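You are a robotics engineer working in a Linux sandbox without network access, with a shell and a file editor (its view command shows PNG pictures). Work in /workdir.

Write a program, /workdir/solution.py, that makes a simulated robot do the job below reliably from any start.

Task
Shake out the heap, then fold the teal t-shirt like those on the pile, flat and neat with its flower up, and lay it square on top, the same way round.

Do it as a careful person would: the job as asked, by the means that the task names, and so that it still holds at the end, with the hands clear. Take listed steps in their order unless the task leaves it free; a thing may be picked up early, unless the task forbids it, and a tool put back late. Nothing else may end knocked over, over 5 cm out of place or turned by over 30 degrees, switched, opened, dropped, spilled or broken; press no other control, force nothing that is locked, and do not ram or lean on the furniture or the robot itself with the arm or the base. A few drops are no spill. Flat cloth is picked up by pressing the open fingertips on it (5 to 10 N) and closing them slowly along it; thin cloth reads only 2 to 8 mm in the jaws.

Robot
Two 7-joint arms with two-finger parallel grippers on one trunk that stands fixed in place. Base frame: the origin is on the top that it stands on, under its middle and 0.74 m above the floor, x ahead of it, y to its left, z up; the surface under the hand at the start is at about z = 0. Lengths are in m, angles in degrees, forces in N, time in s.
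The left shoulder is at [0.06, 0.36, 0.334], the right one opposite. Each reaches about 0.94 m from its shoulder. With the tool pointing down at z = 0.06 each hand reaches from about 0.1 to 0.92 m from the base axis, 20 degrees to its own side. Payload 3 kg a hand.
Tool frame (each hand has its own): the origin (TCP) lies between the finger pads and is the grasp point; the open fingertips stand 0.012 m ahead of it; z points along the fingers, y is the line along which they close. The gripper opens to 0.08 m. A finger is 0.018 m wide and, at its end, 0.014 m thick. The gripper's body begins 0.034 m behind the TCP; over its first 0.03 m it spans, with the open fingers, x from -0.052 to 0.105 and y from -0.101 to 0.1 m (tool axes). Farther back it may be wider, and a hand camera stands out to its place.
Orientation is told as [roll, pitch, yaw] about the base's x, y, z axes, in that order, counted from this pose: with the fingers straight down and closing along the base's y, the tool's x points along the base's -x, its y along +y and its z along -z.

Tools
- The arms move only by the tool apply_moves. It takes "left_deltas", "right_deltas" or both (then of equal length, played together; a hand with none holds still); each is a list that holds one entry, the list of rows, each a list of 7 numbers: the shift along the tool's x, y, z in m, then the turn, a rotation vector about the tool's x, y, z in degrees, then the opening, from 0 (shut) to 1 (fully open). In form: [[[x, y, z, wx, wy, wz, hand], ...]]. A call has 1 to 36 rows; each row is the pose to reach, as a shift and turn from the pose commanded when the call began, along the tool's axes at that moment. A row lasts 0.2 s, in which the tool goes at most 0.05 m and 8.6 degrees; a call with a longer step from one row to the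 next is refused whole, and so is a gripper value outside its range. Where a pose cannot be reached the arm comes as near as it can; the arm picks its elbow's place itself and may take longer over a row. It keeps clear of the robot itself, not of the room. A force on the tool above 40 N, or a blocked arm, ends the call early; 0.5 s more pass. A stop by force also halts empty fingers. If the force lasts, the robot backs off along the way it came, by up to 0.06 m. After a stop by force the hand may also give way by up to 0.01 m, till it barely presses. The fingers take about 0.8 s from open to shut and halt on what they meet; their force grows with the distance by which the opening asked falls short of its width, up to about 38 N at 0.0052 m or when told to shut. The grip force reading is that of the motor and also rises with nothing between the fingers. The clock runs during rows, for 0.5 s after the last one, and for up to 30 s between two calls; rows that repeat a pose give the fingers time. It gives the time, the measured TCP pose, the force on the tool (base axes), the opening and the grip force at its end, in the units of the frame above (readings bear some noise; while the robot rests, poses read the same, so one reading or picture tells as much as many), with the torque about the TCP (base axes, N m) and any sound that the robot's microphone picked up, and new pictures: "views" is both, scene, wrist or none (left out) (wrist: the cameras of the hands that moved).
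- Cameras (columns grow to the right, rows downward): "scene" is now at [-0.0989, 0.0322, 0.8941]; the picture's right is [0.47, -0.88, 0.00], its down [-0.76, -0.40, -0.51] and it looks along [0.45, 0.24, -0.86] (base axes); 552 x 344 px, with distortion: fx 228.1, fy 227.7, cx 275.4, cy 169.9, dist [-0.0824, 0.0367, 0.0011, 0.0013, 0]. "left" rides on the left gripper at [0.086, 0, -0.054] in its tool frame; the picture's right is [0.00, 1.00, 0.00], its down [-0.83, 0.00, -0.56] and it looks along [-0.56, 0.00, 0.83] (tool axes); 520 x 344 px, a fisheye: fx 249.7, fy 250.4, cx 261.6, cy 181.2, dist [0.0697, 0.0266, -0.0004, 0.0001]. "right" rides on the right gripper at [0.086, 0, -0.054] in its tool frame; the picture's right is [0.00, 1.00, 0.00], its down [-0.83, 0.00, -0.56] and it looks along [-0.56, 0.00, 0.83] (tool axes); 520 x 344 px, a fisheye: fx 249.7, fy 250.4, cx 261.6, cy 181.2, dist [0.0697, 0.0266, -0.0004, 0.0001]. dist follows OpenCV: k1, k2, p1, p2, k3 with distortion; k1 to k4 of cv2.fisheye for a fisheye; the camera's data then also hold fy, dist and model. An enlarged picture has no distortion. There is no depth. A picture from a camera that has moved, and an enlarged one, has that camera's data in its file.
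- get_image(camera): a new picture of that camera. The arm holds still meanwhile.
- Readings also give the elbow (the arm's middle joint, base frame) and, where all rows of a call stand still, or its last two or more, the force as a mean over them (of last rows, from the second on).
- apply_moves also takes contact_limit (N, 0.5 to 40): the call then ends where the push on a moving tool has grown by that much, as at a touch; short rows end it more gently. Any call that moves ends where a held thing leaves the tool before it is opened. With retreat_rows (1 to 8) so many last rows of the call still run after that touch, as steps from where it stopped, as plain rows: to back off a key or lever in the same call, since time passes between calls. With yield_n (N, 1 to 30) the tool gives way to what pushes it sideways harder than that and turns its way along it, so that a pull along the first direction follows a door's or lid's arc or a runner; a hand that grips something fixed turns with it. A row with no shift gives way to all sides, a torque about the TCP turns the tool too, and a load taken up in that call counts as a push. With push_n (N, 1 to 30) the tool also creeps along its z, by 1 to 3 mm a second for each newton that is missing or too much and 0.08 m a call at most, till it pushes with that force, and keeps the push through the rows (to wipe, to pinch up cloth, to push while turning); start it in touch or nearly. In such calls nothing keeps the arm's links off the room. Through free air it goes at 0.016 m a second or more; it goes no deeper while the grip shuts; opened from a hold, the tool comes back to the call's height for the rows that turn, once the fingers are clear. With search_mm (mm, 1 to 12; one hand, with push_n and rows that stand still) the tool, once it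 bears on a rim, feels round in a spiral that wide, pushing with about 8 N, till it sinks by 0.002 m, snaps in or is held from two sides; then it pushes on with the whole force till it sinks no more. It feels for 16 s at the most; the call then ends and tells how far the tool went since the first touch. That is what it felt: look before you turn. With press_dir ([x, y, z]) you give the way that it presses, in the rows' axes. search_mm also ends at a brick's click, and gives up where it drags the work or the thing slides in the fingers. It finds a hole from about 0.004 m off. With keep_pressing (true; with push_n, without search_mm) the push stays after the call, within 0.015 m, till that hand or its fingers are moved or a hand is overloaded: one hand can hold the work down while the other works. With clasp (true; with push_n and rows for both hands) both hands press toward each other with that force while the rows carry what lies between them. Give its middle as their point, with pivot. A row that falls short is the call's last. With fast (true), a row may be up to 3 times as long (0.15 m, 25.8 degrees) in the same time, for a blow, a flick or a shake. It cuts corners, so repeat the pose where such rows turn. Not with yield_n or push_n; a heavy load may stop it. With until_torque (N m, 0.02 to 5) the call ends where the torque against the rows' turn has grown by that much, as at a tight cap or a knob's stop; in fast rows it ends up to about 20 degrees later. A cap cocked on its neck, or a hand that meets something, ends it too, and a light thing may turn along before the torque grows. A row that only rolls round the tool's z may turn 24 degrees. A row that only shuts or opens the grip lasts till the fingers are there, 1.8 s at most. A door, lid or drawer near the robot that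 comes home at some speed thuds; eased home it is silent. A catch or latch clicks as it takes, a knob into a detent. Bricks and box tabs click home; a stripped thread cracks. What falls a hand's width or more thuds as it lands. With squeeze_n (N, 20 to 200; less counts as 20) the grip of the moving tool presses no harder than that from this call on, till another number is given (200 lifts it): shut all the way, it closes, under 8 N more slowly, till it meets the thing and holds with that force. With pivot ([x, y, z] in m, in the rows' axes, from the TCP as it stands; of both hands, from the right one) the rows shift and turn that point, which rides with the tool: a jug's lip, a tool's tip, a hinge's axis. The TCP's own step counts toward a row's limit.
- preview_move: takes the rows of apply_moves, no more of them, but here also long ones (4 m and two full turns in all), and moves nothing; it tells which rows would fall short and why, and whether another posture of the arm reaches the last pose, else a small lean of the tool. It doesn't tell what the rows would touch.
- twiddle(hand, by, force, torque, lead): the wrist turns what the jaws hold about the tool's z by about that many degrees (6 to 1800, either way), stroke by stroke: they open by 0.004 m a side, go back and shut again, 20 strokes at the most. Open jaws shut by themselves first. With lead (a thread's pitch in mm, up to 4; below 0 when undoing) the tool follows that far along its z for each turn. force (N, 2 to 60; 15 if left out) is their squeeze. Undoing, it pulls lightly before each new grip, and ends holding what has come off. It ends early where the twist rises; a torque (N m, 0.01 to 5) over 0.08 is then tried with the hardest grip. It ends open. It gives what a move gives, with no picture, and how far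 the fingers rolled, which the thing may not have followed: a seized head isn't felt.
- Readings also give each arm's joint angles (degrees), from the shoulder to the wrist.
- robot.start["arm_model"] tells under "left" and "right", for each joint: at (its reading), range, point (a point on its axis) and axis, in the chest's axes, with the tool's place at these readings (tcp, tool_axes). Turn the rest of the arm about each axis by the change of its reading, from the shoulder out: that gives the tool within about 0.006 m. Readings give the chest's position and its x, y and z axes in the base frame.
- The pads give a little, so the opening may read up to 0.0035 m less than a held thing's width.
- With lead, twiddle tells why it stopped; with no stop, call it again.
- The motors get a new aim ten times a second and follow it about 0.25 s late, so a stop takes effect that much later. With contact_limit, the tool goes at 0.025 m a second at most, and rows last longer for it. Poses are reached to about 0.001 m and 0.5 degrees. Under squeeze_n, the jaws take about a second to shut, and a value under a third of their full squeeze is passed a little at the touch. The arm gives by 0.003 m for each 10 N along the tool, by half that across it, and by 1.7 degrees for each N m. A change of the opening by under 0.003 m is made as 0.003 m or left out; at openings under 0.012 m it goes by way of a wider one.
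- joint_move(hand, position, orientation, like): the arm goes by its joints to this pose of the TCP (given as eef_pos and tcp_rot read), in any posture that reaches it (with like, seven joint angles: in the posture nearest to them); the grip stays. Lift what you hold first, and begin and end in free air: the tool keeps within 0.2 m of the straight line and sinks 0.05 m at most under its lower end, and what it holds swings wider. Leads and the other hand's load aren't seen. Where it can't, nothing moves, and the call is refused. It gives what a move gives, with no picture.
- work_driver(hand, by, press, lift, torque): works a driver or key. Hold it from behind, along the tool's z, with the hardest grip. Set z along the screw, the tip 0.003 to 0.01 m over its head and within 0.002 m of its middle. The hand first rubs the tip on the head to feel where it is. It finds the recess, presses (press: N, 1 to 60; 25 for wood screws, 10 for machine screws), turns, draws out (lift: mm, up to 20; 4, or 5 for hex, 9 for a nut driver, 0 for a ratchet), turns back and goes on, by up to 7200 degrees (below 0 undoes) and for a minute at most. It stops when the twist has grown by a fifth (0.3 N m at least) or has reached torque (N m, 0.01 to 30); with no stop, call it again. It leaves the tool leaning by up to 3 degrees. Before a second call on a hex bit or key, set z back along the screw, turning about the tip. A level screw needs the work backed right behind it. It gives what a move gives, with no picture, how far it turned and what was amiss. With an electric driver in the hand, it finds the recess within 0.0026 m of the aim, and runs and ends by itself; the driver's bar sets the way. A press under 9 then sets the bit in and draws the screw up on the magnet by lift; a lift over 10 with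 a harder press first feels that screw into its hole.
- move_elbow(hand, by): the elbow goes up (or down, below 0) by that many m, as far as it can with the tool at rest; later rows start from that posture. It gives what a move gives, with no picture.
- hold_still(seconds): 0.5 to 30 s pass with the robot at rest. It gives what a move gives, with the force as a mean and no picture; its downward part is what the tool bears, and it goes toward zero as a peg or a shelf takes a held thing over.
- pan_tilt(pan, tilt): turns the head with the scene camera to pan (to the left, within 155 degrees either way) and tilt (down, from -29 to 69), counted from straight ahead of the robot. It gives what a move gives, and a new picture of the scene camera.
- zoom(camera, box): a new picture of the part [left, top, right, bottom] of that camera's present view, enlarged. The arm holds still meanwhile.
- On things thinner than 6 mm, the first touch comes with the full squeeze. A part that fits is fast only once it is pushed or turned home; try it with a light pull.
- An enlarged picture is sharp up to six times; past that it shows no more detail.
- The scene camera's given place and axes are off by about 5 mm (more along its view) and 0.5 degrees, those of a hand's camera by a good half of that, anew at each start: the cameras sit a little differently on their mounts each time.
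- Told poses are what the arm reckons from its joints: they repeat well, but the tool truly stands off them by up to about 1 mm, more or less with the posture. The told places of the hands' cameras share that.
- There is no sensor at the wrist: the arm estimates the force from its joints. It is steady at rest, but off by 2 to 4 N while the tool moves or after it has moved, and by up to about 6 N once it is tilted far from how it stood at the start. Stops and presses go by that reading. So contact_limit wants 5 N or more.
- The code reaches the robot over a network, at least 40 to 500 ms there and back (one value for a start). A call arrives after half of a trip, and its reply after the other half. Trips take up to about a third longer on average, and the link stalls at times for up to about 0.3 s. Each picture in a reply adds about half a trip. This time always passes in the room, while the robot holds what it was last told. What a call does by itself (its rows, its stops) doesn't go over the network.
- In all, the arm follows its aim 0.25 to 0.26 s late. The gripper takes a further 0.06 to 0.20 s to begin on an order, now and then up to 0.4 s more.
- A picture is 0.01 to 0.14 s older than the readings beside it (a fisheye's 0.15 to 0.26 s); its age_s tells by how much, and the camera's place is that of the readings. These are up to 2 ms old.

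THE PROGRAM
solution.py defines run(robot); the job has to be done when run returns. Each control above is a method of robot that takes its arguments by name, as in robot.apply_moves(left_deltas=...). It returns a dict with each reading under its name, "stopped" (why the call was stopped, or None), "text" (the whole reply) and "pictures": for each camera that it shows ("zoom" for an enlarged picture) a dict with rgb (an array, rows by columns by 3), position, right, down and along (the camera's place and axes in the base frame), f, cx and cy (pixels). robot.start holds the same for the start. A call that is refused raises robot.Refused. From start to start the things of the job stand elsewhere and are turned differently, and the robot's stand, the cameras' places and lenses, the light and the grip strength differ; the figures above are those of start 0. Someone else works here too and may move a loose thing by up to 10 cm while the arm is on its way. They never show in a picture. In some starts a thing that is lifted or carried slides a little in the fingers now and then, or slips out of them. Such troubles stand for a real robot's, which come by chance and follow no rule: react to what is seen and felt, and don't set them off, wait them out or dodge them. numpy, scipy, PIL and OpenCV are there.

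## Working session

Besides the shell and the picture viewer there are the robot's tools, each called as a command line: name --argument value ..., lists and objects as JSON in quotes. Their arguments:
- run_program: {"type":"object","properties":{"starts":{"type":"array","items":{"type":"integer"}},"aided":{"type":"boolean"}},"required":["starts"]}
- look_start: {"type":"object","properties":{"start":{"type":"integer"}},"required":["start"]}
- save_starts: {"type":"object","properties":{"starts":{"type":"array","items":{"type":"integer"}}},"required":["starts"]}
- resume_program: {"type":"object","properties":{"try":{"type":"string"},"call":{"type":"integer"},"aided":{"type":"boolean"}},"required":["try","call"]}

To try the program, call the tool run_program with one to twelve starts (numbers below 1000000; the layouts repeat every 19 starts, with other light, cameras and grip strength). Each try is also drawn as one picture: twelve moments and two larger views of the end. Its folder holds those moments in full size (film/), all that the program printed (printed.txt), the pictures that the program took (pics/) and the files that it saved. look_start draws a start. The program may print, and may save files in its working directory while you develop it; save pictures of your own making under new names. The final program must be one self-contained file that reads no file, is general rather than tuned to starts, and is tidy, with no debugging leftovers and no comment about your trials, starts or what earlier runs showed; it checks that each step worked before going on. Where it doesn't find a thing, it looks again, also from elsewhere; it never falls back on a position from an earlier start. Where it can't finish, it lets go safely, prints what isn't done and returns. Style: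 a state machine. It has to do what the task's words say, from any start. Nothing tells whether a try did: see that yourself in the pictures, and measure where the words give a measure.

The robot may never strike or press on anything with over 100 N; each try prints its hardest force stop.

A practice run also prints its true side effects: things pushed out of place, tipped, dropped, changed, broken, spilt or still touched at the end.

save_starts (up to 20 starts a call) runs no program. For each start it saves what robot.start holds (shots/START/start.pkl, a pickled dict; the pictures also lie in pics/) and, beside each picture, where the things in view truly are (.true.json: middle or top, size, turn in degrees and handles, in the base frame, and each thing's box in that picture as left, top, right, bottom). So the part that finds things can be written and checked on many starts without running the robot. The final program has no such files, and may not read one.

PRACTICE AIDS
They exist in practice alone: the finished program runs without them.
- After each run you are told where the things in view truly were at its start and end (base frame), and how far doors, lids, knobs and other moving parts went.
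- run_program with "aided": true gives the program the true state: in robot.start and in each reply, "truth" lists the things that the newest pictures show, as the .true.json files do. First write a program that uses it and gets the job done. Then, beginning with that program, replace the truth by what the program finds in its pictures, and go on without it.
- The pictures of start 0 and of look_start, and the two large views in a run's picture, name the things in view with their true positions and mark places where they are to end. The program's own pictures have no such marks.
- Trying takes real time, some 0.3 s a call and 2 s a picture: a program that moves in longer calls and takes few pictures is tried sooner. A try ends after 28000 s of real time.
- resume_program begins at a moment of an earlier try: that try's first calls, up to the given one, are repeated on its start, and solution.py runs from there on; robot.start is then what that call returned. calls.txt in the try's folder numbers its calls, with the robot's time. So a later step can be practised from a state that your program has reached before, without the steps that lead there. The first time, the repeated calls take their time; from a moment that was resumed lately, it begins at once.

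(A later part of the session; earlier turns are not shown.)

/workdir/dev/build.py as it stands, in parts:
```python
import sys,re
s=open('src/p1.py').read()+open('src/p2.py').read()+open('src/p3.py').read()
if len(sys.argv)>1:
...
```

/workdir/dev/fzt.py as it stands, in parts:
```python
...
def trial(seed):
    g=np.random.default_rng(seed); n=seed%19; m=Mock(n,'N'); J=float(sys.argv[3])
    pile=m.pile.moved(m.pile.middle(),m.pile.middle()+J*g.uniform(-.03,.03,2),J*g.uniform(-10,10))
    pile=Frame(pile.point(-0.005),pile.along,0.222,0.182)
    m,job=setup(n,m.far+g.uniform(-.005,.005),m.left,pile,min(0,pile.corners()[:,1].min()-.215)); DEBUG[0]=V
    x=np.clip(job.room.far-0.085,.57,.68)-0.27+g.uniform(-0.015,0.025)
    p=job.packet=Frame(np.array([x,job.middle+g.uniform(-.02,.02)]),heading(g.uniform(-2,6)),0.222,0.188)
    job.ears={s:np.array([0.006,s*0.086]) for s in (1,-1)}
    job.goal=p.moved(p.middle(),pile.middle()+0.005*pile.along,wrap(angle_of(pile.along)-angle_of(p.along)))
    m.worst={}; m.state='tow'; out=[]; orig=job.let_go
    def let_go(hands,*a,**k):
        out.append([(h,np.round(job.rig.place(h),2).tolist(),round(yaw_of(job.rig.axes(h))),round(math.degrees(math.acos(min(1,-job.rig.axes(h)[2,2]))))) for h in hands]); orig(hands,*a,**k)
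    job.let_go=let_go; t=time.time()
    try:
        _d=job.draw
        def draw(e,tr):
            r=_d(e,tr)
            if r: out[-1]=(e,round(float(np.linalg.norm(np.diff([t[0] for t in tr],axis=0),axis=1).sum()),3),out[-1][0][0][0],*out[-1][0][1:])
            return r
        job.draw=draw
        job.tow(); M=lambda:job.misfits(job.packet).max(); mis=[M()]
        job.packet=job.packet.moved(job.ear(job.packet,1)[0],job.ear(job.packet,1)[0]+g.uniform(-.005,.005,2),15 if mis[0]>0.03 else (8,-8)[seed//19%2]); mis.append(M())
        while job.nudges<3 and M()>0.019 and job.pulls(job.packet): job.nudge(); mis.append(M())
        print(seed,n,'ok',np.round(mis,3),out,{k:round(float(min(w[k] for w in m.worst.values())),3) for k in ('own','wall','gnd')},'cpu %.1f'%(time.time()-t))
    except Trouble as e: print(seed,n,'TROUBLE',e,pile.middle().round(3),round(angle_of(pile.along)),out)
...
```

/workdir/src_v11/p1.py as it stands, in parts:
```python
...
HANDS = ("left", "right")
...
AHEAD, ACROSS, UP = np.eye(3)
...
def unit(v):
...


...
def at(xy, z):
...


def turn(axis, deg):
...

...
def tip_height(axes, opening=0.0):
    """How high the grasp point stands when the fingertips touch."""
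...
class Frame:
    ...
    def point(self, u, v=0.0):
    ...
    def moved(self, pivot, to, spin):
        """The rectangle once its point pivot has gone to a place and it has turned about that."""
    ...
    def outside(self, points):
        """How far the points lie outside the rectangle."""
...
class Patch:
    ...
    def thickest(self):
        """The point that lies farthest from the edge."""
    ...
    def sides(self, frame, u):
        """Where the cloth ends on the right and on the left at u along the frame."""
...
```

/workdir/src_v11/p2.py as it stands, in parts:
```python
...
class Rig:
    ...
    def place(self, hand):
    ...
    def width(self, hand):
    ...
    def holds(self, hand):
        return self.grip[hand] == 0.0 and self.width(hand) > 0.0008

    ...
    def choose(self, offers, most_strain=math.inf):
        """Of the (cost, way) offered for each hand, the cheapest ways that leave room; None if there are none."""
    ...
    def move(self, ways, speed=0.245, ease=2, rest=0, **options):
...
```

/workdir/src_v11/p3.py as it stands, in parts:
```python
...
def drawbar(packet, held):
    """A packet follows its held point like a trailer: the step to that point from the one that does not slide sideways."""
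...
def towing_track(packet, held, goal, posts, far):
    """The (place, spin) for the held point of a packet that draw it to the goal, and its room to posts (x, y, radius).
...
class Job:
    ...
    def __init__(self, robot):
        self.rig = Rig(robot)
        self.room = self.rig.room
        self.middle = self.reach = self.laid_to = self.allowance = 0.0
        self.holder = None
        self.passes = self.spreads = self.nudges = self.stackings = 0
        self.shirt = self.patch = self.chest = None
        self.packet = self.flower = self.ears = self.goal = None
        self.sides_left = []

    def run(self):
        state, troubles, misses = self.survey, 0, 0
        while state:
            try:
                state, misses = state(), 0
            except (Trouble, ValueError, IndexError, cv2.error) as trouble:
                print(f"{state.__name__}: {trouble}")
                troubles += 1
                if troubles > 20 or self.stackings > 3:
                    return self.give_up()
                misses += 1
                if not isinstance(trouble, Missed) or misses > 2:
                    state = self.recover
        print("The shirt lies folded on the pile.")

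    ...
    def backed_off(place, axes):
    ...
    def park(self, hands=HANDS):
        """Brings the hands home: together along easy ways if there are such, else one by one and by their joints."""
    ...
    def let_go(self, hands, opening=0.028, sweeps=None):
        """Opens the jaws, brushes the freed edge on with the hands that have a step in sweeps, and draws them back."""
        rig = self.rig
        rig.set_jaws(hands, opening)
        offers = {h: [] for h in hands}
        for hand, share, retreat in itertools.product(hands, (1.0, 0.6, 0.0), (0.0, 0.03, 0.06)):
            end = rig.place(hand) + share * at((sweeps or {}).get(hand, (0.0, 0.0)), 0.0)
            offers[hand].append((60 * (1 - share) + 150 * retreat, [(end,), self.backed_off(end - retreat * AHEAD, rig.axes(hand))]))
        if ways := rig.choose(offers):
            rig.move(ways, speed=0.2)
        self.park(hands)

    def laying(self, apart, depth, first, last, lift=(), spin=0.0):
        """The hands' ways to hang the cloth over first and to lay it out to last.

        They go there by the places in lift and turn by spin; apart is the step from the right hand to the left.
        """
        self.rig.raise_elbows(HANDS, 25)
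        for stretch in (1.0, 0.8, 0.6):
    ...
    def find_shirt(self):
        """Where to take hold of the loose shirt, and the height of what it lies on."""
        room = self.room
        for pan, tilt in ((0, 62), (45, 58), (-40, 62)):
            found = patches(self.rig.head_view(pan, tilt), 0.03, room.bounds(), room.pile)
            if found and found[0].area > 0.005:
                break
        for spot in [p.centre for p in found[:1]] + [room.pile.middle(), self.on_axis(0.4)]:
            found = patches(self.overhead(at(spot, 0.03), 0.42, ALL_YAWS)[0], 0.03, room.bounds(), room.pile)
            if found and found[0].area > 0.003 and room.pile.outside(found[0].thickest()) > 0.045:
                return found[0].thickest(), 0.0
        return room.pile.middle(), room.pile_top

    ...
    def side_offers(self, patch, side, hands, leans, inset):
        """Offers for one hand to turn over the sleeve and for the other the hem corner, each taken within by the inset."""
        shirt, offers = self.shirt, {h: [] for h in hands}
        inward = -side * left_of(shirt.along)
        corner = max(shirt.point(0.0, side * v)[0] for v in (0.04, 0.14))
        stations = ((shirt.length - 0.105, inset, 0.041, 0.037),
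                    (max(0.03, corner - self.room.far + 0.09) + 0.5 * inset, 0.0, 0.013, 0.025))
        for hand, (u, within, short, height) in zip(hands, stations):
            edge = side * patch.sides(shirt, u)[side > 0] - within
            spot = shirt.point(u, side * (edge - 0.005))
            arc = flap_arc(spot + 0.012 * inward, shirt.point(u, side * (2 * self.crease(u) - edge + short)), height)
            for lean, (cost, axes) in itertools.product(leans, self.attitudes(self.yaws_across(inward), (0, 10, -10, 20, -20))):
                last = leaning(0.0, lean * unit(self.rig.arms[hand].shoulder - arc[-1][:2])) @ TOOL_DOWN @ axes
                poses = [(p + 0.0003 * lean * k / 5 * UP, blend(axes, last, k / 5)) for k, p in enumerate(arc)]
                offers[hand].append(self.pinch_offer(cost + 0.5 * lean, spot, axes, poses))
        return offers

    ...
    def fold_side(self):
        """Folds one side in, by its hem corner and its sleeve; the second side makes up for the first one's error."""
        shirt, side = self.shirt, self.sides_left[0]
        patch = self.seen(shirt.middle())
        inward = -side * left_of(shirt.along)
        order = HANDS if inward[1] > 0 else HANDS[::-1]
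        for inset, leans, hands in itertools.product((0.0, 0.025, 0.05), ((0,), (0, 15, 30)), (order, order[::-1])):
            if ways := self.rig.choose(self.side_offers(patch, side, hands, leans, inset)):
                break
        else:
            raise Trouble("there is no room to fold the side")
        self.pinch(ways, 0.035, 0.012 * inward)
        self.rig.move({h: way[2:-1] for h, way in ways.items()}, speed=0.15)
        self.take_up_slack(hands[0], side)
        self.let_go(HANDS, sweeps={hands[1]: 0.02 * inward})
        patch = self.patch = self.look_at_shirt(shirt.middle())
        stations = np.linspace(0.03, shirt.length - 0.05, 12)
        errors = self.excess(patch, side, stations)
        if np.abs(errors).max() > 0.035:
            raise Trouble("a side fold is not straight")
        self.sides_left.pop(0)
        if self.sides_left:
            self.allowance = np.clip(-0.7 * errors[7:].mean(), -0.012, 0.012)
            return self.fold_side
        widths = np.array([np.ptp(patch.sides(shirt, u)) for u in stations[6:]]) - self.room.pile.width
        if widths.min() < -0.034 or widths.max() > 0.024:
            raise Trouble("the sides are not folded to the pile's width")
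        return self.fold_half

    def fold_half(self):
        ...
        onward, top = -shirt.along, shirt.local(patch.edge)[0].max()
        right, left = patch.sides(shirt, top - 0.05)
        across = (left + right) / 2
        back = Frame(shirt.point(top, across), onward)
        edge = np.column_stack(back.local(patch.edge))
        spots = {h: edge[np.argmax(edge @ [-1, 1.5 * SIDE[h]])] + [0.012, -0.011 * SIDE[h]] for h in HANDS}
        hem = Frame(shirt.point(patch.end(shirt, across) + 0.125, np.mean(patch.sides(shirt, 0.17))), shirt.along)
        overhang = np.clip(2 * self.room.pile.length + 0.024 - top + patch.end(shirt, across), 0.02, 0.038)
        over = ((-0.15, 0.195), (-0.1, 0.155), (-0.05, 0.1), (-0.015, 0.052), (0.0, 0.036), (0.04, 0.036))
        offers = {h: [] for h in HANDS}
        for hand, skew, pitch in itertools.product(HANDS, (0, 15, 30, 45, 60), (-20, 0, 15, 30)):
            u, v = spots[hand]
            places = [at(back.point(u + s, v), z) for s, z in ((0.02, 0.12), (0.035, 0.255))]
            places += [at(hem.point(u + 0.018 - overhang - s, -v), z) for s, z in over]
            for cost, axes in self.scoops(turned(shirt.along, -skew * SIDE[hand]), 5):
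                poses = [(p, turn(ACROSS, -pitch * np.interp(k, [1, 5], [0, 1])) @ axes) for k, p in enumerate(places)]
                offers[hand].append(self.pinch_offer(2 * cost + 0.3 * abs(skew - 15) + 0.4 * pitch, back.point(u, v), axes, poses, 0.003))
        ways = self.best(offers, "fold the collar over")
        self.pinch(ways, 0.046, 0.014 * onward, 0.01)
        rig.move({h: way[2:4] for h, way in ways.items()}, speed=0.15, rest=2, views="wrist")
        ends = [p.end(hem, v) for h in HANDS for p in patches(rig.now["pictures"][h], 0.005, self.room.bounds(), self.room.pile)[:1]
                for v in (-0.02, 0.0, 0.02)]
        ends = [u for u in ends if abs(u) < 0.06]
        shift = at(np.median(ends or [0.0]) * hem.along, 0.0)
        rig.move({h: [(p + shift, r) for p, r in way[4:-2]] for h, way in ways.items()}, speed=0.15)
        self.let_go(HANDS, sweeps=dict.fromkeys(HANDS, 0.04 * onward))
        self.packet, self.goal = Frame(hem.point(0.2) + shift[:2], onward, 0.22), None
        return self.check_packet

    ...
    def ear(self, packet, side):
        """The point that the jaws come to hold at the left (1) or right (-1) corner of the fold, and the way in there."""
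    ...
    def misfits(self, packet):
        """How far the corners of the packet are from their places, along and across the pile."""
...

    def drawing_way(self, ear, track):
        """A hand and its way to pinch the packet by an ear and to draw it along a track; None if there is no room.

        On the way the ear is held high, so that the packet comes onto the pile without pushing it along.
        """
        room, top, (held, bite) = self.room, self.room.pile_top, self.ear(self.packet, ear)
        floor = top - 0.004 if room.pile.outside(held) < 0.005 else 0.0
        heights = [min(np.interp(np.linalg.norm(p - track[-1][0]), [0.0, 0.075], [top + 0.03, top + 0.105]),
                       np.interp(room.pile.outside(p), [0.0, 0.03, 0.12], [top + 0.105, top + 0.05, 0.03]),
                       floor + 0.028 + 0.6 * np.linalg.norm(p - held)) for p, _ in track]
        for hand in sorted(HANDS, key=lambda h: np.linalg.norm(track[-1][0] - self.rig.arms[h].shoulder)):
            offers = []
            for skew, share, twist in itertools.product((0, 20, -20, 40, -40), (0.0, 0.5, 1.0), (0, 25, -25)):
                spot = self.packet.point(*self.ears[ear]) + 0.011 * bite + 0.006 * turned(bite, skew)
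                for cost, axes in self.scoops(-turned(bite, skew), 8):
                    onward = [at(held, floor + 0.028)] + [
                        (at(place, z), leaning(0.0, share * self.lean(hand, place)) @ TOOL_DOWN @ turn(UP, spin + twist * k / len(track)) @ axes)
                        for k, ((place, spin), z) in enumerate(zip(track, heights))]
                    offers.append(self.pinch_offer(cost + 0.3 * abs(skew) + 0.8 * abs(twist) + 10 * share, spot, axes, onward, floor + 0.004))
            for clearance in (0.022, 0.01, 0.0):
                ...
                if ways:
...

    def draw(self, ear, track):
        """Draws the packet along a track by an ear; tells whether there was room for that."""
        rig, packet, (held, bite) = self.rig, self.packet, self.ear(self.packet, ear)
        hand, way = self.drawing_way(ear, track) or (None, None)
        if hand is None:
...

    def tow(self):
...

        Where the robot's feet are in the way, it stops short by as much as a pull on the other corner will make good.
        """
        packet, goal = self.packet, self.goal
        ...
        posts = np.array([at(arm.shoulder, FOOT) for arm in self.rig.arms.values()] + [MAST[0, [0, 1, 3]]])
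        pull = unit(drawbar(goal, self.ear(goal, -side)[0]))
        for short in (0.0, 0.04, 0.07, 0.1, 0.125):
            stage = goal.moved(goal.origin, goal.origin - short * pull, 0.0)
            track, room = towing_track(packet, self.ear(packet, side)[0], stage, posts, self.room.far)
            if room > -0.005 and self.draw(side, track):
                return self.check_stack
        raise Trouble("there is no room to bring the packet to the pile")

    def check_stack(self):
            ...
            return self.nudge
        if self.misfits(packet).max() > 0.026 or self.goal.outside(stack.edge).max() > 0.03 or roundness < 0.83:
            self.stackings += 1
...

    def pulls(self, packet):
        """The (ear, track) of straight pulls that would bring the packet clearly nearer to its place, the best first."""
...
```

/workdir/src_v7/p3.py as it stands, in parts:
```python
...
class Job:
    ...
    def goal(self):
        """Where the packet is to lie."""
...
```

```bash
cd /workdir; python3 - <<'E'
import re
def sub(f,a,b,n=1):
    s=open(f).read(); assert s.count(a)>=1,(a,s.count(a)); assert n==0 or s.count(a)==n,(a,s.count(a)); open(f,'w').write(s.replace(a,b))
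sub('src/p2.py',"self.width(hand) > 0.0008","self.width(hand) > 0.0005")
P='src/p3.py'
sub(P,"""            if found and found[0].area > 0.003 and room.pile.outside(found[0].thickest()) > 0.045:
                return found[0].thickest(), 0.0
""","""            for hold in [p.thickest() for p in found[:1] if p.area > 0.003]:
                if room.pile.outside(hold) > 0.045 and np.linalg.norm(hold - spot) < 0.25:
                    return hold, 0.0
""")
sub(P,"self.passes = self.spreads = self.nudges = self.stackings = 0","self.passes = self.spreads = self.nudges = self.stackings = self.misses = 0")
sub(P,"""        state, troubles, misses = self.survey, 0, 0
        while state:
            try:
                state, misses = state(), 0
""","""        state, troubles = self.survey, 0
        while state:
            try:
                state, self.misses = state(), 0
""")
sub(P,"""                misses += 1
                if not isinstance(trouble, Missed) or misses > 2:""","""                self.misses += 1
                if not isinstance(trouble, Missed) or self.misses > 2:""")
sub(P,"""Offers for one hand to turn over the sleeve and for the other the hem corner, each taken within by the inset.\"\"\"""",
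"""Offers for one hand to turn over the sleeve, taken within by the inset, and for the other the hem corner.

        After a pinch that missed, both take hold farther from the edge.
        \"\"\"""")
sub(P,"edge = side * patch.sides(shirt, u)[side > 0] - within","edge = side * patch.sides(shirt, u)[side > 0] - within - 0.012 * self.misses")
sub(P,"""        offers = {h: [] for h in hands}
        for hand, share, retreat in itertools.product(hands, (1.0, 0.6, 0.0), (0.0, 0.03, 0.06)):
            end = rig.place(hand) + share * at((sweeps or {}).get(hand, (0.0, 0.0)), 0.0)
            offers[hand].append((60 * (1 - share) + 150 * retreat, [(end,), self.backed_off(end - retreat * AHEAD, rig.axes(hand))]))
        if ways := rig.choose(offers):
            rig.move(ways, speed=0.2)
        self.park(hands)
""","""        offers = {h: [] for h in hands}
        for hand, retreat in itertools.product(hands, (0.0, 0.03, 0.06)):
            (place, held), step = rig.pose[hand], (sweeps or {}).get(hand, np.zeros(2))
            for share, pitch in itertools.product((1.0, 0.75, 0.5, 0.0), (0, 10, 20, 30)) if step.any() else [(1.0, 0)]:
                axes = turn(ACROSS, -pitch) @ held
                end = place + at(share * step, tip_height(axes, opening) - tip_height(held, opening))
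                offers[hand].append((120 * (1 - share) + 150 * retreat + 0.3 * pitch,
                                     [(end, axes), self.backed_off(end - retreat * AHEAD, axes)]))
        if ways := rig.choose(offers):
            if sweeps:
                rig.move({h: way[:1] for h, way in ways.items()}, speed=0.1)
            rig.move({h: way[1:] for h, way in ways.items()}, speed=0.2)
        self.park(hands)
""")
sub(P,"sweeps={hands[1]: 0.02 * inward}","sweeps={hands[1]: 0.015 * inward}")
sub(P,"(0.0, 0.036), (0.04, 0.036))","(0.0, 0.036), (0.055, 0.038))")
sub(P,"(0, 15, 30, 45, 60), (-20, 0, 15, 30)):","(0, 15, 30, 45, 60), (-20, -10, 0, 15, 30)):")
sub(P,"turn(ACROSS, -pitch * np.interp(k, [1, 5], [0, 1])) @ axes","turn(ACROSS, -np.interp(k, [1, 5, 6, 7], [0, pitch, pitch, pitch + 20])) @ axes")
sub(P,"dict.fromkeys(HANDS, 0.04 * onward)","dict.fromkeys(HANDS, 0.055 * onward)")
sub(P,"def drawing_way(self, ear, track):","def drawing_way(self, packet, ear, track):")
sub(P,'its way to pinch the packet by an ear and to draw it','its way to pinch a packet by an ear and to draw it')
sub(P,"self.room.pile_top, self.ear(self.packet, ear)","self.room.pile_top, self.ear(packet, ear)")
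sub(P,"spot = self.packet.point(*self.ears[ear])","spot = packet.point(*self.ears[ear])")
sub(P,"self.drawing_way(ear, track) or","self.drawing_way(packet, ear, track) or")
sub(P,"""        Where the robot's feet are in the way, it stops short by as much as a pull on the other corner will make good.
""","""        It stops short if the other corner can be reached there: a short pull on that sets the packet square.
""")
sub(P,"""        for short in (0.0, 0.04, 0.07, 0.1, 0.125):
            stage = goal.moved(goal.origin, goal.origin - short * pull, 0.0)
            track, room = towing_track(packet, self.ear(packet, side)[0], stage, posts, self.room.far)
            if room > -0.005 and self.draw(side, track):
                return self.check_stack
""","""        held = self.ear(goal, side)[0]
        for short, spin in ((0.09, 0), (0.065, 0), (0.125, 0), (0.04, 0), (0.0, 9), (0.0, 0)):
            stage = goal.moved(held, held - short * pull, side * spin)
            track, room = towing_track(packet, self.ear(packet, side)[0], stage, posts, self.room.far)
            finishing = not short or any(self.drawing_way(stage, *pull) for pull in self.pulls(stage))
            if room > -0.005 and finishing and self.draw(side, track):
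                return self.check_stack
""")
sub(P,"pull = unit(drawbar(goal","last = unit(drawbar(goal")
sub(P,"held - short * pull","held - short * last")
sub(P,"self.misfits(packet).max() > 0.026","self.misfits(packet).max() > 0.024")
E
sed -i 's/,15 if mis\[0\]>0.03 else (8,-8)\[seed\/\/19%2\])/,(-13,5,-18,12)[seed\/\/19%4])/' dev/fzt.py; python3 dev/build.py; (python3 dev/fzt.py 0 38 0.7 > /tmp/t1.txt 2>&1 &  python3 dev/fzt.py 38 76 0.7 > /tmp/t2.txt 2>&1; wait); cat /tmp/t1.txt /tmp/t2.txt | cut -c1-260
```

```text
0 0 ok [0.064 0.076 0.007] [(1, 0.593, 'l', [0.21, 0.69, 0.07], 1, 31), (-1, 0.056, 'l', [0.06, 0.52, 0.07], 90, 51)] {'own': 0.059, 'wall': 0.032, 'gnd': 0.027} cpu 3.6
1 1 ok [0.065 0.077 0.007] [(1, 0.559, 'l', [0.27, 0.67, 0.07], 6, 17), (-1, 0.056, 'l', [0.15, 0.48, 0.07], 97, 46)] {'own': 0.055, 'wall': 0.049, 'gnd': 0.03} cpu 3.3
2 2 ok [0.067 0.078 0.006] [(1, 0.617, 'l', [0.17, 0.64, 0.07], 31, 17), (-1, 0.052, 'l', [0.15, 0.42, 0.07], 85, 59)] {'own': 0.024, 'wall': 0.072, 'gnd': 0.013} cpu 6.2
3 3 ok [0.065 0.079 0.006] [(1, 0.645, 'l', [0.16, 0.69, 0.07], 17, 17), (-1, 0.056, 'l', [0.07, 0.48, 0.07], 90, 51)] {'own': 0.021, 'wall': 0.03, 'gnd': 0.027} cpu 5.5
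4 4 ok [0.066 0.082 0.003] [(1, 0.674, 'l', [0.13, 0.71, 0.07], -25, 31), (-1, 0.056, 'l', [0.06, 0.5, 0.07], 94, 52)] {'own': 0.031, 'wall': 0.045, 'gnd': 0.023} cpu 4.8
5 5 ok [0.069 0.082 0.018] [(1, 0.723, 'l', [0.22, 0.69, 0.07], -11, 17), (-1, 0.052, 'l', [0.2, 0.47, 0.07], 86, 43)] {'own': 0.069, 'wall': 0.035, 'gnd': 0.033} cpu 3.6
6 6 ok [0.064 0.076 0.004] [(1, 0.42, 'l', [0.2, 0.3, 0.07], 35, 56), (-1, 0.056, 'l', [0.11, 0.1, 0.07], -54, 31)] {'own': 0.044, 'wall': 0.053, 'gnd': 0.021} cpu 3.2
7 7 ok [0.068 0.083 0.009] [(1, 0.488, 'l', [0.14, 0.29, 0.07], -79, 62), (-1, 0.06, 'l', [0.16, 0.06, 0.07], -25, 31)] {'own': 0.029, 'wall': 0.053, 'gnd': 0.01} cpu 4.9
8 8 ok [0.067 0.076 0.009] [(1, 0.667, 'l', [0.15, 0.73, 0.07], -21, 46), (-1, 0.052, 'l', [0.1, 0.51, 0.07], 114, 46)] {'own': 0.02, 'wall': 0.016, 'gnd': 0.027} cpu 3.4
9 9 ok [0.064 0.074 0.012] [(1, 0.364, 'l', [0.26, 0.33, 0.07], 11, 46), (-1, 0.056, 'l', [0.14, 0.13, 0.07], -63, 31)] {'own': 0.066, 'wall': 0.048, 'gnd': 0.038} cpu 3.1
10 10 ok [0.064 0.075 0.009] [(1, 0.39, 'l', [0.26, 0.27, 0.07], -172, 40), (-1, 0.056, 'l', [0.14, 0.09, 0.07], -65, 31)] {'own': 0.108, 'wall': 0.046, 'gnd': 0.037} cpu 3.3
11 11 ok [0.066 0.082 0.003] [(1, 0.564, 'l', [0.23, 0.66, 0.07], 16, 17), (-1, 0.056, 'l', [0.15, 0.45, 0.07], 72, 49)] {'own': 0.028, 'wall': 0.055, 'gnd': 0.027} cpu 4.2
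12 12 ok [0.066 0.082 0.004] [(1, 0.412, 'l', [0.21, 0.33, 0.07], 5, 54), (-1, 0.056, 'l', [0.16, 0.11, 0.07], -43, 31)] {'own': 0.066, 'wall': 0.053, 'gnd': 0.031} cpu 3.4
13 13 ok [0.066 0.082 0.002] [(1, 0.669, 'l', [0.18, 0.72, 0.07], -22, 17), (-1, 0.056, 'l', [0.12, 0.5, 0.07], 95, 48)] {'own': 0.054, 'wall': 0.025, 'gnd': 0.028} cpu 3.8
14 14 ok [0.066 0.078 0.011] [(1, 0.398, 'l', [0.23, 0.28, 0.07], 4, 46), (-1, 0.056, 'l', [0.17, 0.07, 0.07], -47, 31)] {'own': 0.078, 'wall': 0.053, 'gnd': 0.037} cpu 3.1
15 15 ok [0.072 0.071 0.004] [(1, 0.623, 'l', [0.18, 0.71, 0.07], -26, 17), (-1, 0.056, 'l', [0.01, 0.56, 0.07], 61, 31)] {'own': 0.072, 'wall': 0.034, 'gnd': 0.017} cpu 4.2
16 16 ok [0.065 0.073 0.009] [(1, 0.4, 'l', [0.24, 0.26, 0.07], 32, 53), (-1, 0.056, 'l', [0.14, 0.06, 0.07], -58, 31)] {'own': 0.074, 'wall': 0.053, 'gnd': 0.027} cpu 3.3
17 17 ok [0.066 0.081 0.005] [(1, 0.613, 'l', [0.18, 0.69, 0.07], -6, 31), (-1, 0.06, 'l', [0.09, 0.48, 0.07], 108, 48)] {'own': 0.029, 'wall': 0.036, 'gnd': 0.028} cpu 3.8
18 18 ok [0.065 0.076 0.005] [(1, 0.572, 'l', [0.28, 0.66, 0.07], 4, 17), (-1, 0.056, 'l', [0.15, 0.48, 0.07], 94, 46)] {'own': 0.048, 'wall': 0.061, 'gnd': 0.029} cpu 3.6
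19 0 ok [0.065 0.077 0.002] [(1, 0.592, 'l', [0.19, 0.72, 0.07], -16, 31), (-1, 0.075, 'l', [0.06, 0.54, 0.07], 75, 31)] {'own': 0.035, 'wall': 0.028, 'gnd': 0.037} cpu 3.6
20 1 ok [0.065 0.081 0.005] [(1, 0.555, 'l', [0.27, 0.65, 0.07], 6, 17), (-1, 0.079, 'l', [0.14, 0.47, 0.07], 96, 46)] {'own': 0.038, 'wall': 0.069, 'gnd': 0.027} cpu 3.6
21 2 ok [0.067 0.069 0.006] [(1, 0.642, 'l', [0.2, 0.66, 0.07], 29, 17), (-1, 0.067, 'l', [0.17, 0.44, 0.07], 3, 47)] {'own': 0.035, 'wall': 0.058, 'gnd': 0.028} cpu 4.0
22 3 ok [0.065 0.079 0.004] [(1, 0.594, 'l', [0.2, 0.68, 0.07], 8, 17), (-1, 0.075, 'l', [0.08, 0.49, 0.07], 118, 47)] {'own': 0.032, 'wall': 0.036, 'gnd': 0.029} cpu 4.4
23 4 ok [0.065 0.076 0.007] [(1, 0.58, 'l', [0.15, 0.71, 0.07], -12, 31), (-1, 0.071, 'l', [0.03, 0.53, 0.07], 100, 50)] {'own': 0.047, 'wall': 0.029, 'gnd': 0.027} cpu 3.9
24 5 ok [0.068 0.068 0.006] [(1, 0.702, 'l', [0.2, 0.68, 0.07], 34, 17), (-1, 0.067, 'l', [0.2, 0.45, 0.07], -7, 45)] {'own': 0.062, 'wall': 0.037, 'gnd': 0.03} cpu 3.8
25 6 ok [0.064 0.08  0.003] [(1, 0.424, 'l', [0.19, 0.29, 0.07], -6, 49), (-1, 0.075, 'l', [0.09, 0.09, 0.07], -37, 31)] {'own': 0.049, 'wall': 0.053, 'gnd': 0.028} cpu 3.4
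26 7 ok [0.066 0.069 0.004] [(1, 0.481, 'l', [0.15, 0.27, 0.07], -9, 48), (-1, 0.067, 'l', [0.14, 0.05, 0.07], -32, 31)] {'own': 0.032, 'wall': 0.053, 'gnd': 0.028} cpu 3.3
27 8 ok [0.067 0.064 0.003] [(1, 0.619, 'l', [0.18, 0.7, 0.07], -1, 31), (-1, 0.067, 'l', [0.11, 0.48, 0.07], 114, 60)] {'own': 0.043, 'wall': 0.026, 'gnd': 0.011} cpu 5.2
28 9 ok [0.065 0.079 0.003] [(1, 0.41, 'l', [0.25, 0.35, 0.07], 13, 48), (-1, 0.075, 'l', [0.14, 0.16, 0.07], -58, 31)] {'own': 0.083, 'wall': 0.053, 'gnd': 0.037} cpu 3.6
29 10 ok [0.064 0.079 0.005] [(1, 0.397, 'l', [0.23, 0.28, 0.07], 24, 56), (-1, 0.071, 'l', [0.1, 0.1, 0.07], -65, 31)] {'own': 0.082, 'wall': 0.053, 'gnd': 0.017} cpu 3.1
30 11 ok [0.065 0.072 0.007] [(1, 0.579, 'l', [0.25, 0.66, 0.07], 10, 17), (-1, 0.067, 'l', [0.14, 0.47, 0.07], 101, 45)] {'own': 0.035, 'wall': 0.06, 'gnd': 0.03} cpu 3.9
31 12 ok [0.067 0.069 0.005] [(1, 0.478, 'l', [0.23, 0.29, 0.07], 9, 45), (-1, 0.067, 'l', [0.19, 0.07, 0.07], -37, 17)] {'own': 0.077, 'wall': 0.053, 'gnd': 0.033} cpu 3.2
32 13 ok [0.065 0.076 0.008] [(1, 0.604, 'l', [0.17, 0.71, 0.07], -27, 17), (-1, 0.075, 'l', [0.08, 0.49, 0.07], 112, 48)] {'own': 0.036, 'wall': 0.042, 'gnd': 0.028} cpu 4.2
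33 14 ok [0.066 0.067 0.006] [(1, 0.443, 'l', [0.21, 0.29, 0.07], 6, 47), (-1, 0.067, 'l', [0.16, 0.07, 0.07], -39, 17)] {'own': 0.059, 'wall': 0.053, 'gnd': 0.039} cpu 3.5
34 15 ok [0.096 0.117 0.006] [(1, 0.562, 'l', [0.19, 0.72, 0.06], -28, 46), (-1, 0.109, 'l', [-0.02, 0.57, 0.07], 82, 31)] {'own': 0.069, 'wall': 0.033, 'gnd': 0.027} cpu 6.2
35 16 ok [0.066 0.075 0.007] [(1, 0.44, 'l', [0.2, 0.26, 0.07], 2, 45), (-1, 0.075, 'l', [0.13, 0.05, 0.07], -48, 17)] {'own': 0.068, 'wall': 0.053, 'gnd': 0.038} cpu 3.6
36 17 ok [0.066 0.072 0.006] [(1, 0.669, 'l', [0.14, 0.7, 0.07], -24, 31), (-1, 0.071, 'l', [0.06, 0.5, 0.07], 90, 46)] {'own': 0.029, 'wall': 0.025, 'gnd': 0.023} cpu 5.1
37 18 ok [0.065 0.072 0.003] [(1, 0.559, 'l', [0.3, 0.65, 0.07], 1, 17), (-1, 0.067, 'l', [0.16, 0.48, 0.07], 91, 46)] {'own': 0.059, 'wall': 0.067, 'gnd': 0.029} cpu 3.5
38 0 ok [0.065 0.081 0.01 ] [(1, 0.649, 'l', [0.18, 0.69, 0.07], -10, 31), (-1, 0.056, 'l', [0.06, 0.5, 0.07], 118, 48)] {'own': 0.037, 'wall': 0.046, 'gnd': 0.028} cpu 4.3
39 1 ok [0.065 0.086 0.01 ] [(1, 0.531, 'l', [0.27, 0.65, 0.07], 6, 17), (-1, 0.056, 'l', [0.14, 0.47, 0.07], 95, 46)] {'own': 0.043, 'wall': 0.066, 'gnd': 0.029} cpu 3.3
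40 2 ok [0.067 0.09  0.026] [(1, 0.661, 'l', [0.19, 0.66, 0.07], 32, 17), (-1, 0.056, 'l', [0.15, 0.44, 0.07], 82, 46)] {'own': 0.025, 'wall': 0.057, 'gnd': 0.029} cpu 3.6
41 3 ok [0.065 0.081 0.012] [(1, 0.601, 'l', [0.22, 0.71, 0.07], -12, 31), (-1, 0.056, 'l', [0.1, 0.52, 0.07], 98, 49)] {'own': 0.057, 'wall': 0.033, 'gnd': 0.028} cpu 3.5
42 4 ok [0.066 0.082 0.082] [(1, 0.641, 'l', [0.13, 0.7, 0.07], -4, 46)] {'own': 0.126, 'wall': 0.029, 'gnd': 0.027} cpu 7.5
43 5 ok [0.067 0.087 0.023] [(1, 0.647, 'l', [0.23, 0.67, 0.07], 28, 17), (-1, 0.052, 'l', [0.18, 0.45, 0.07], 97, 42)] {'own': 0.03, 'wall': 0.048, 'gnd': 0.031} cpu 3.7
44 6 ok [0.064 0.083 0.007] [(1, 0.412, 'l', [0.18, 0.3, 0.07], -3, 49), (-1, 0.056, 'l', [0.08, 0.1, 0.07], -36, 31)] {'own': 0.037, 'wall': 0.053, 'gnd': 0.032} cpu 3.3
45 7 ok [0.067 0.087 0.024] [(1, 0.486, 'l', [0.14, 0.27, 0.07], -77, 53), (-1, 0.056, 'l', [0.14, 0.05, 0.07], -30, 31)] {'own': 0.031, 'wall': 0.053, 'gnd': 0.018} cpu 4.2
46 8 ok [0.067 0.088 0.019] [(1, 0.683, 'l', [0.18, 0.69, 0.07], 1, 17), (-1, 0.056, 'l', [0.1, 0.48, 0.07], 129, 56)] {'own': 0.021, 'wall': 0.033, 'gnd': 0.016} cpu 4.0
47 9 ok [0.064 0.082 0.008] [(1, 0.386, 'l', [0.26, 0.34, 0.07], -153, 44), (-1, 0.06, 'l', [0.14, 0.15, 0.07], -63, 46)] {'own': 0.064, 'wall': 0.048, 'gnd': 0.023} cpu 3.8
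48 10 ok [0.067 0.082 0.005] [(1, 0.383, 'l', [0.25, 0.28, 0.07], 5, 44), (-1, 0.056, 'l', [0.11, 0.11, 0.07], -67, 31)] {'own': 0.064, 'wall': 0.039, 'gnd': 0.034} cpu 3.3
49 11 ok [0.065 0.085 0.014] [(1, 0.59, 'l', [0.25, 0.66, 0.07], 14, 17), (-1, 0.06, 'l', [0.15, 0.46, 0.07], 84, 47)] {'own': 0.033, 'wall': 0.052, 'gnd': 0.028} cpu 3.7
50 12 ok [0.067 0.086 0.019] [(1, 0.424, 'l', [0.23, 0.32, 0.07], 8, 51), (-1, 0.056, 'l', [0.17, 0.1, 0.07], -44, 31)] {'own': 0.075, 'wall': 0.053, 'gnd': 0.03} cpu 3.3
51 13 ok [0.065 0.083 0.013] [(1, 0.652, 'l', [0.21, 0.69, 0.07], -6, 17), (-1, 0.056, 'l', [0.11, 0.49, 0.07], 102, 48)] {'own': 0.041, 'wall': 0.032, 'gnd': 0.028} cpu 3.6
52 14 ok [0.065 0.081 0.014] [(1, 0.378, 'l', [0.23, 0.29, 0.07], -178, 49), (-1, 0.052, 'l', [0.15, 0.08, 0.07], -51, 31)] {'own': 0.087, 'wall': 0.041, 'gnd': 0.023} cpu 3.2
53 15 TROUBLE there is no room to bring the packet to the pile [0.086 0.582] -33 []
54 16 ok [0.064 0.085 0.007] [(1, 0.411, 'l', [0.22, 0.26, 0.07], 32, 53), (-1, 0.056, 'l', [0.11, 0.07, 0.07], -60, 31)] {'own': 0.063, 'wall': 0.05, 'gnd': 0.027} cpu 3.2
55 17 ok [0.066 0.081 0.017] [(1, 0.609, 'l', [0.19, 0.72, 0.07], -33, 31), (-1, 0.056, 'l', [0.08, 0.53, 0.07], 100, 49)] {'own': 0.063, 'wall': 0.035, 'gnd': 0.029} cpu 3.9
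56 18 ok [0.066 0.085 0.014] [(1, 0.548, 'l', [0.27, 0.63, 0.07], 12, 17), (-1, 0.056, 'l', [0.16, 0.44, 0.07], 63, 49)] {'own': 0.023, 'wall': 0.084, 'gnd': 0.027} cpu 4.1
57 0 ok [0.065 0.1   0.003] [(1, 0.611, 'l', [0.18, 0.7, 0.07], -9, 31), (-1, 0.086, 'l', [0.08, 0.5, 0.07], 122, 47)] {'own': 0.041, 'wall': 0.035, 'gnd': 0.028} cpu 4.9
58 1 ok [0.065 0.102 0.006] [(1, 0.572, 'l', [0.26, 0.67, 0.07], 8, 17), (-1, 0.082, 'l', [0.14, 0.48, 0.07], 99, 46)] {'own': 0.049, 'wall': 0.05, 'gnd': 0.03} cpu 4.0
59 2 ok [0.066 0.091 0.004] [(1, 0.661, 'l', [0.21, 0.67, 0.07], 22, 17), (-1, 0.082, 'l', [0.15, 0.46, 0.07], 96, 45)] {'own': 0.034, 'wall': 0.044, 'gnd': 0.03} cpu 3.8
60 3 ok [0.065 0.106 0.005] [(1, 0.609, 'l', [0.2, 0.67, 0.07], 8, 17), (-1, 0.09, 'l', [0.08, 0.48, 0.07], 83, 52)] {'own': 0.025, 'wall': 0.043, 'gnd': 0.023} cpu 4.7
61 4 ok [0.091 0.119 0.008] [(1, 0.624, 'l', [0.14, 0.74, 0.06], 74, 8), (-1, 0.109, 'l', [0.02, 0.52, 0.07], 106, 50)] {'own': 0.062, 'wall': 0.044, 'gnd': 0.029} cpu 13.1
62 5 ok [0.07  0.079 0.003] [(1, 0.707, 'l', [0.2, 0.69, 0.07], 16, 17), (-1, 0.075, 'l', [0.21, 0.47, 0.07], -7, 43)] {'own': 0.081, 'wall': 0.027, 'gnd': 0.033} cpu 4.0
63 6 ok [0.064 0.105 0.006] [(1, 0.401, 'l', [0.21, 0.33, 0.07], -3, 57), (-1, 0.086, 'l', [0.1, 0.13, 0.07], -55, 31)] {'own': 0.061, 'wall': 0.053, 'gnd': 0.037} cpu 3.1
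64 7 ok [0.066 0.089 0.005] [(1, 0.493, 'l', [0.17, 0.28, 0.07], -9, 49), (-1, 0.079, 'l', [0.15, 0.06, 0.07], -34, 17)] {'own': 0.037, 'wall': 0.053, 'gnd': 0.027} cpu 3.5
65 8 ok [0.067 0.089 0.008] [(1, 0.645, 'l', [0.14, 0.71, 0.07], -20, 17), (-1, 0.075, 'l', [0.08, 0.5, 0.07], 116, 48)] {'own': 0.039, 'wall': 0.033, 'gnd': 0.028} cpu 4.7
66 9 ok [0.065 0.109 0.005] [(1, 0.363, 'l', [0.28, 0.34, 0.07], 24, 43), (-1, 0.086, 'l', [0.14, 0.16, 0.07], -67, 46)] {'own': 0.1, 'wall': 0.053, 'gnd': 0.035} cpu 3.2
67 10 ok [0.065 0.106 0.009] [(1, 0.39, 'l', [0.25, 0.26, 0.07], -176, 42), (-1, 0.086, 'l', [0.11, 0.08, 0.07], -63, 31)] {'own': 0.119, 'wall': 0.045, 'gnd': 0.034} cpu 3.3
68 11 ok [0.066 0.097 0.006] [(1, 0.63, 'l', [0.24, 0.67, 0.07], 37, 17), (-1, 0.082, 'l', [0.16, 0.47, 0.07], 90, 46)] {'own': 0.051, 'wall': 0.037, 'gnd': 0.029} cpu 3.6
69 12 ok [0.067 0.084 0.008] [(1, 0.456, 'l', [0.21, 0.3, 0.07], 12, 47), (-1, 0.075, 'l', [0.18, 0.09, 0.07], -36, 17)] {'own': 0.056, 'wall': 0.053, 'gnd': 0.038} cpu 3.6
70 13 ok [0.065 0.102 0.008] [(1, 0.618, 'l', [0.18, 0.71, 0.07], -28, 17), (-1, 0.082, 'l', [0.08, 0.51, 0.07], 109, 48)] {'own': 0.049, 'wall': 0.036, 'gnd': 0.028} cpu 3.6
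71 14 ok [0.066 0.096 0.009] [(1, 0.448, 'l', [0.2, 0.29, 0.07], 4, 48), (-1, 0.079, 'l', [0.14, 0.08, 0.07], -43, 17)] {'own': 0.057, 'wall': 0.053, 'gnd': 0.039} cpu 3.9
72 15 ok [0.097 0.138 0.008] [(1, 0.587, 'l', [0.22, 0.68, 0.06], -8, 31), (-1, 0.112, 'l', [0.01, 0.53, 0.07], 85, 50)] {'own': 0.068, 'wall': 0.025, 'gnd': 0.022} cpu 7.3
73 16 ok [0.065 0.107 0.009] [(1, 0.402, 'l', [0.23, 0.26, 0.07], 34, 52), (-1, 0.086, 'l', [0.12, 0.06, 0.07], -54, 17)] {'own': 0.065, 'wall': 0.053, 'gnd': 0.027} cpu 3.6
74 17 ok [0.066 0.1   0.008] [(1, 0.666, 'l', [0.17, 0.71, 0.07], -27, 17), (-1, 0.086, 'l', [0.08, 0.51, 0.07], 109, 48)] {'own': 0.051, 'wall': 0.036, 'gnd': 0.027} cpu 4.2
75 18 ok [0.065 0.107 0.005] [(1, 0.521, 'l', [0.26, 0.64, 0.07], 9, 17), (-1, 0.09, 'l', [0.14, 0.45, 0.07], 81, 63)] {'own': 0.041, 'wall': 0.071, 'gnd': 0.009} cpu 4.9
```

```bash
cd /workdir; python3 - <<'E'
def sub(f,a,b,n=1):
    s=open(f).read(); assert s.count(a)==n,(a,s.count(a)); open(f,'w').write(s.replace(a,b))
P='src/p3.py'
sub(P,"""            finishing = not short or any(self.drawing_way(stage, *pull) for pull in self.pulls(stage))
            if room > -0.005 and finishing and self.draw(side, track):
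                return self.check_stack
""","""            if room < -0.005 or short and not any(self.drawing_way(stage, *pull) for pull in self.pulls(stage)):
                continue
            if self.draw(side, track):
                return self.check_stack
""")
sub(P,"(0.125, 0), (0.04, 0), (0.0, 9)","(0.125, 0), (0.15, 0), (0.04, 0), (0.0, 9)")
E
python3 dev/fzt.py 53 54 0.7 v 2>&1 | cut -c1-250 | tail -12; cat dev/fz.py
```

```text
53 15 ok [0.107 0.128 0.007] [(1, 0.568, 'l', [0.21, 0.72, 0.05], -28, 46), (-1, 0.101, 'l', [-0.02, 0.56, 0.07], 88, 32)] {'own': 0.032, 'wall': 0.041, 'gnd': 0.027} cpu 5.0
"""fuzz the side folds and the half fold"""
exec(open('dev/rp.py').read())
class Done(Exception): pass
def trial(seed):
    g=np.random.default_rng(seed); n=int(g.integers(19)); m=Mock(n,'N')
    m,job=setup(n,m.far+g.uniform(-.005,.01),m.left,m.pile,min(0,m.pile.corners()[:,1].min()-.215)); DEBUG[0]=V
    x=np.clip(job.room.far-0.085,.57,.68)+g.uniform(0.0,0.035); f=Frame(np.array([x,job.middle+g.uniform(-.02,.02)]),heading(180+g.uniform(-7,7)),0.428,0.312)
    P=np.array(shirt_poly(0))*[0.428/0.44,1]
    for sd in (1,-1): k=g.choice([0.18,0.2,0.245]); P[:,1]=np.where(sd*P[:,1]>k,sd*k,P[:,1])
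    m.cloth=[f.point(*p) for p in P]; job.shirt=f; job.sides_left=[1.0,-1.0]; job.chest=0.15; orig=job.let_go; out=[]
    def let_go(hands,*a,**k):
        if m.state=='fold_side':
            sd=job.sides_left[0]; P[:,1]=sd*np.minimum(sd*P[:,1],job.crease(P[:,0])); m.cloth=[f.point(*p) for p in P]
        out.append([(round(yaw_of(job.rig.axes(h))),round(math.degrees(math.acos(min(1,-job.rig.axes(h)[2,2]))))) for h in hands])
        orig(hands,*a,**k)
    job.let_go=let_go; state=job.fold_side
    try:
        while state!=job.check_packet: m.state=state.__name__; state=state()
        print(seed,n,'ok',out,{k:round(float(min(w[k] for w in m.worst.values())),3) for k in ('arms','wall','gnd')},getattr(m,'swings',0))
    except Trouble as e: print(seed,n,'TROUBLE',m.state,job.sides_left,e,'x=%.3f far=%.3f'%(x,job.room.far))
V=len(sys.argv)>3
for seed in range(int(sys.argv[1]),int(sys.argv[2])): trial(seed)
```

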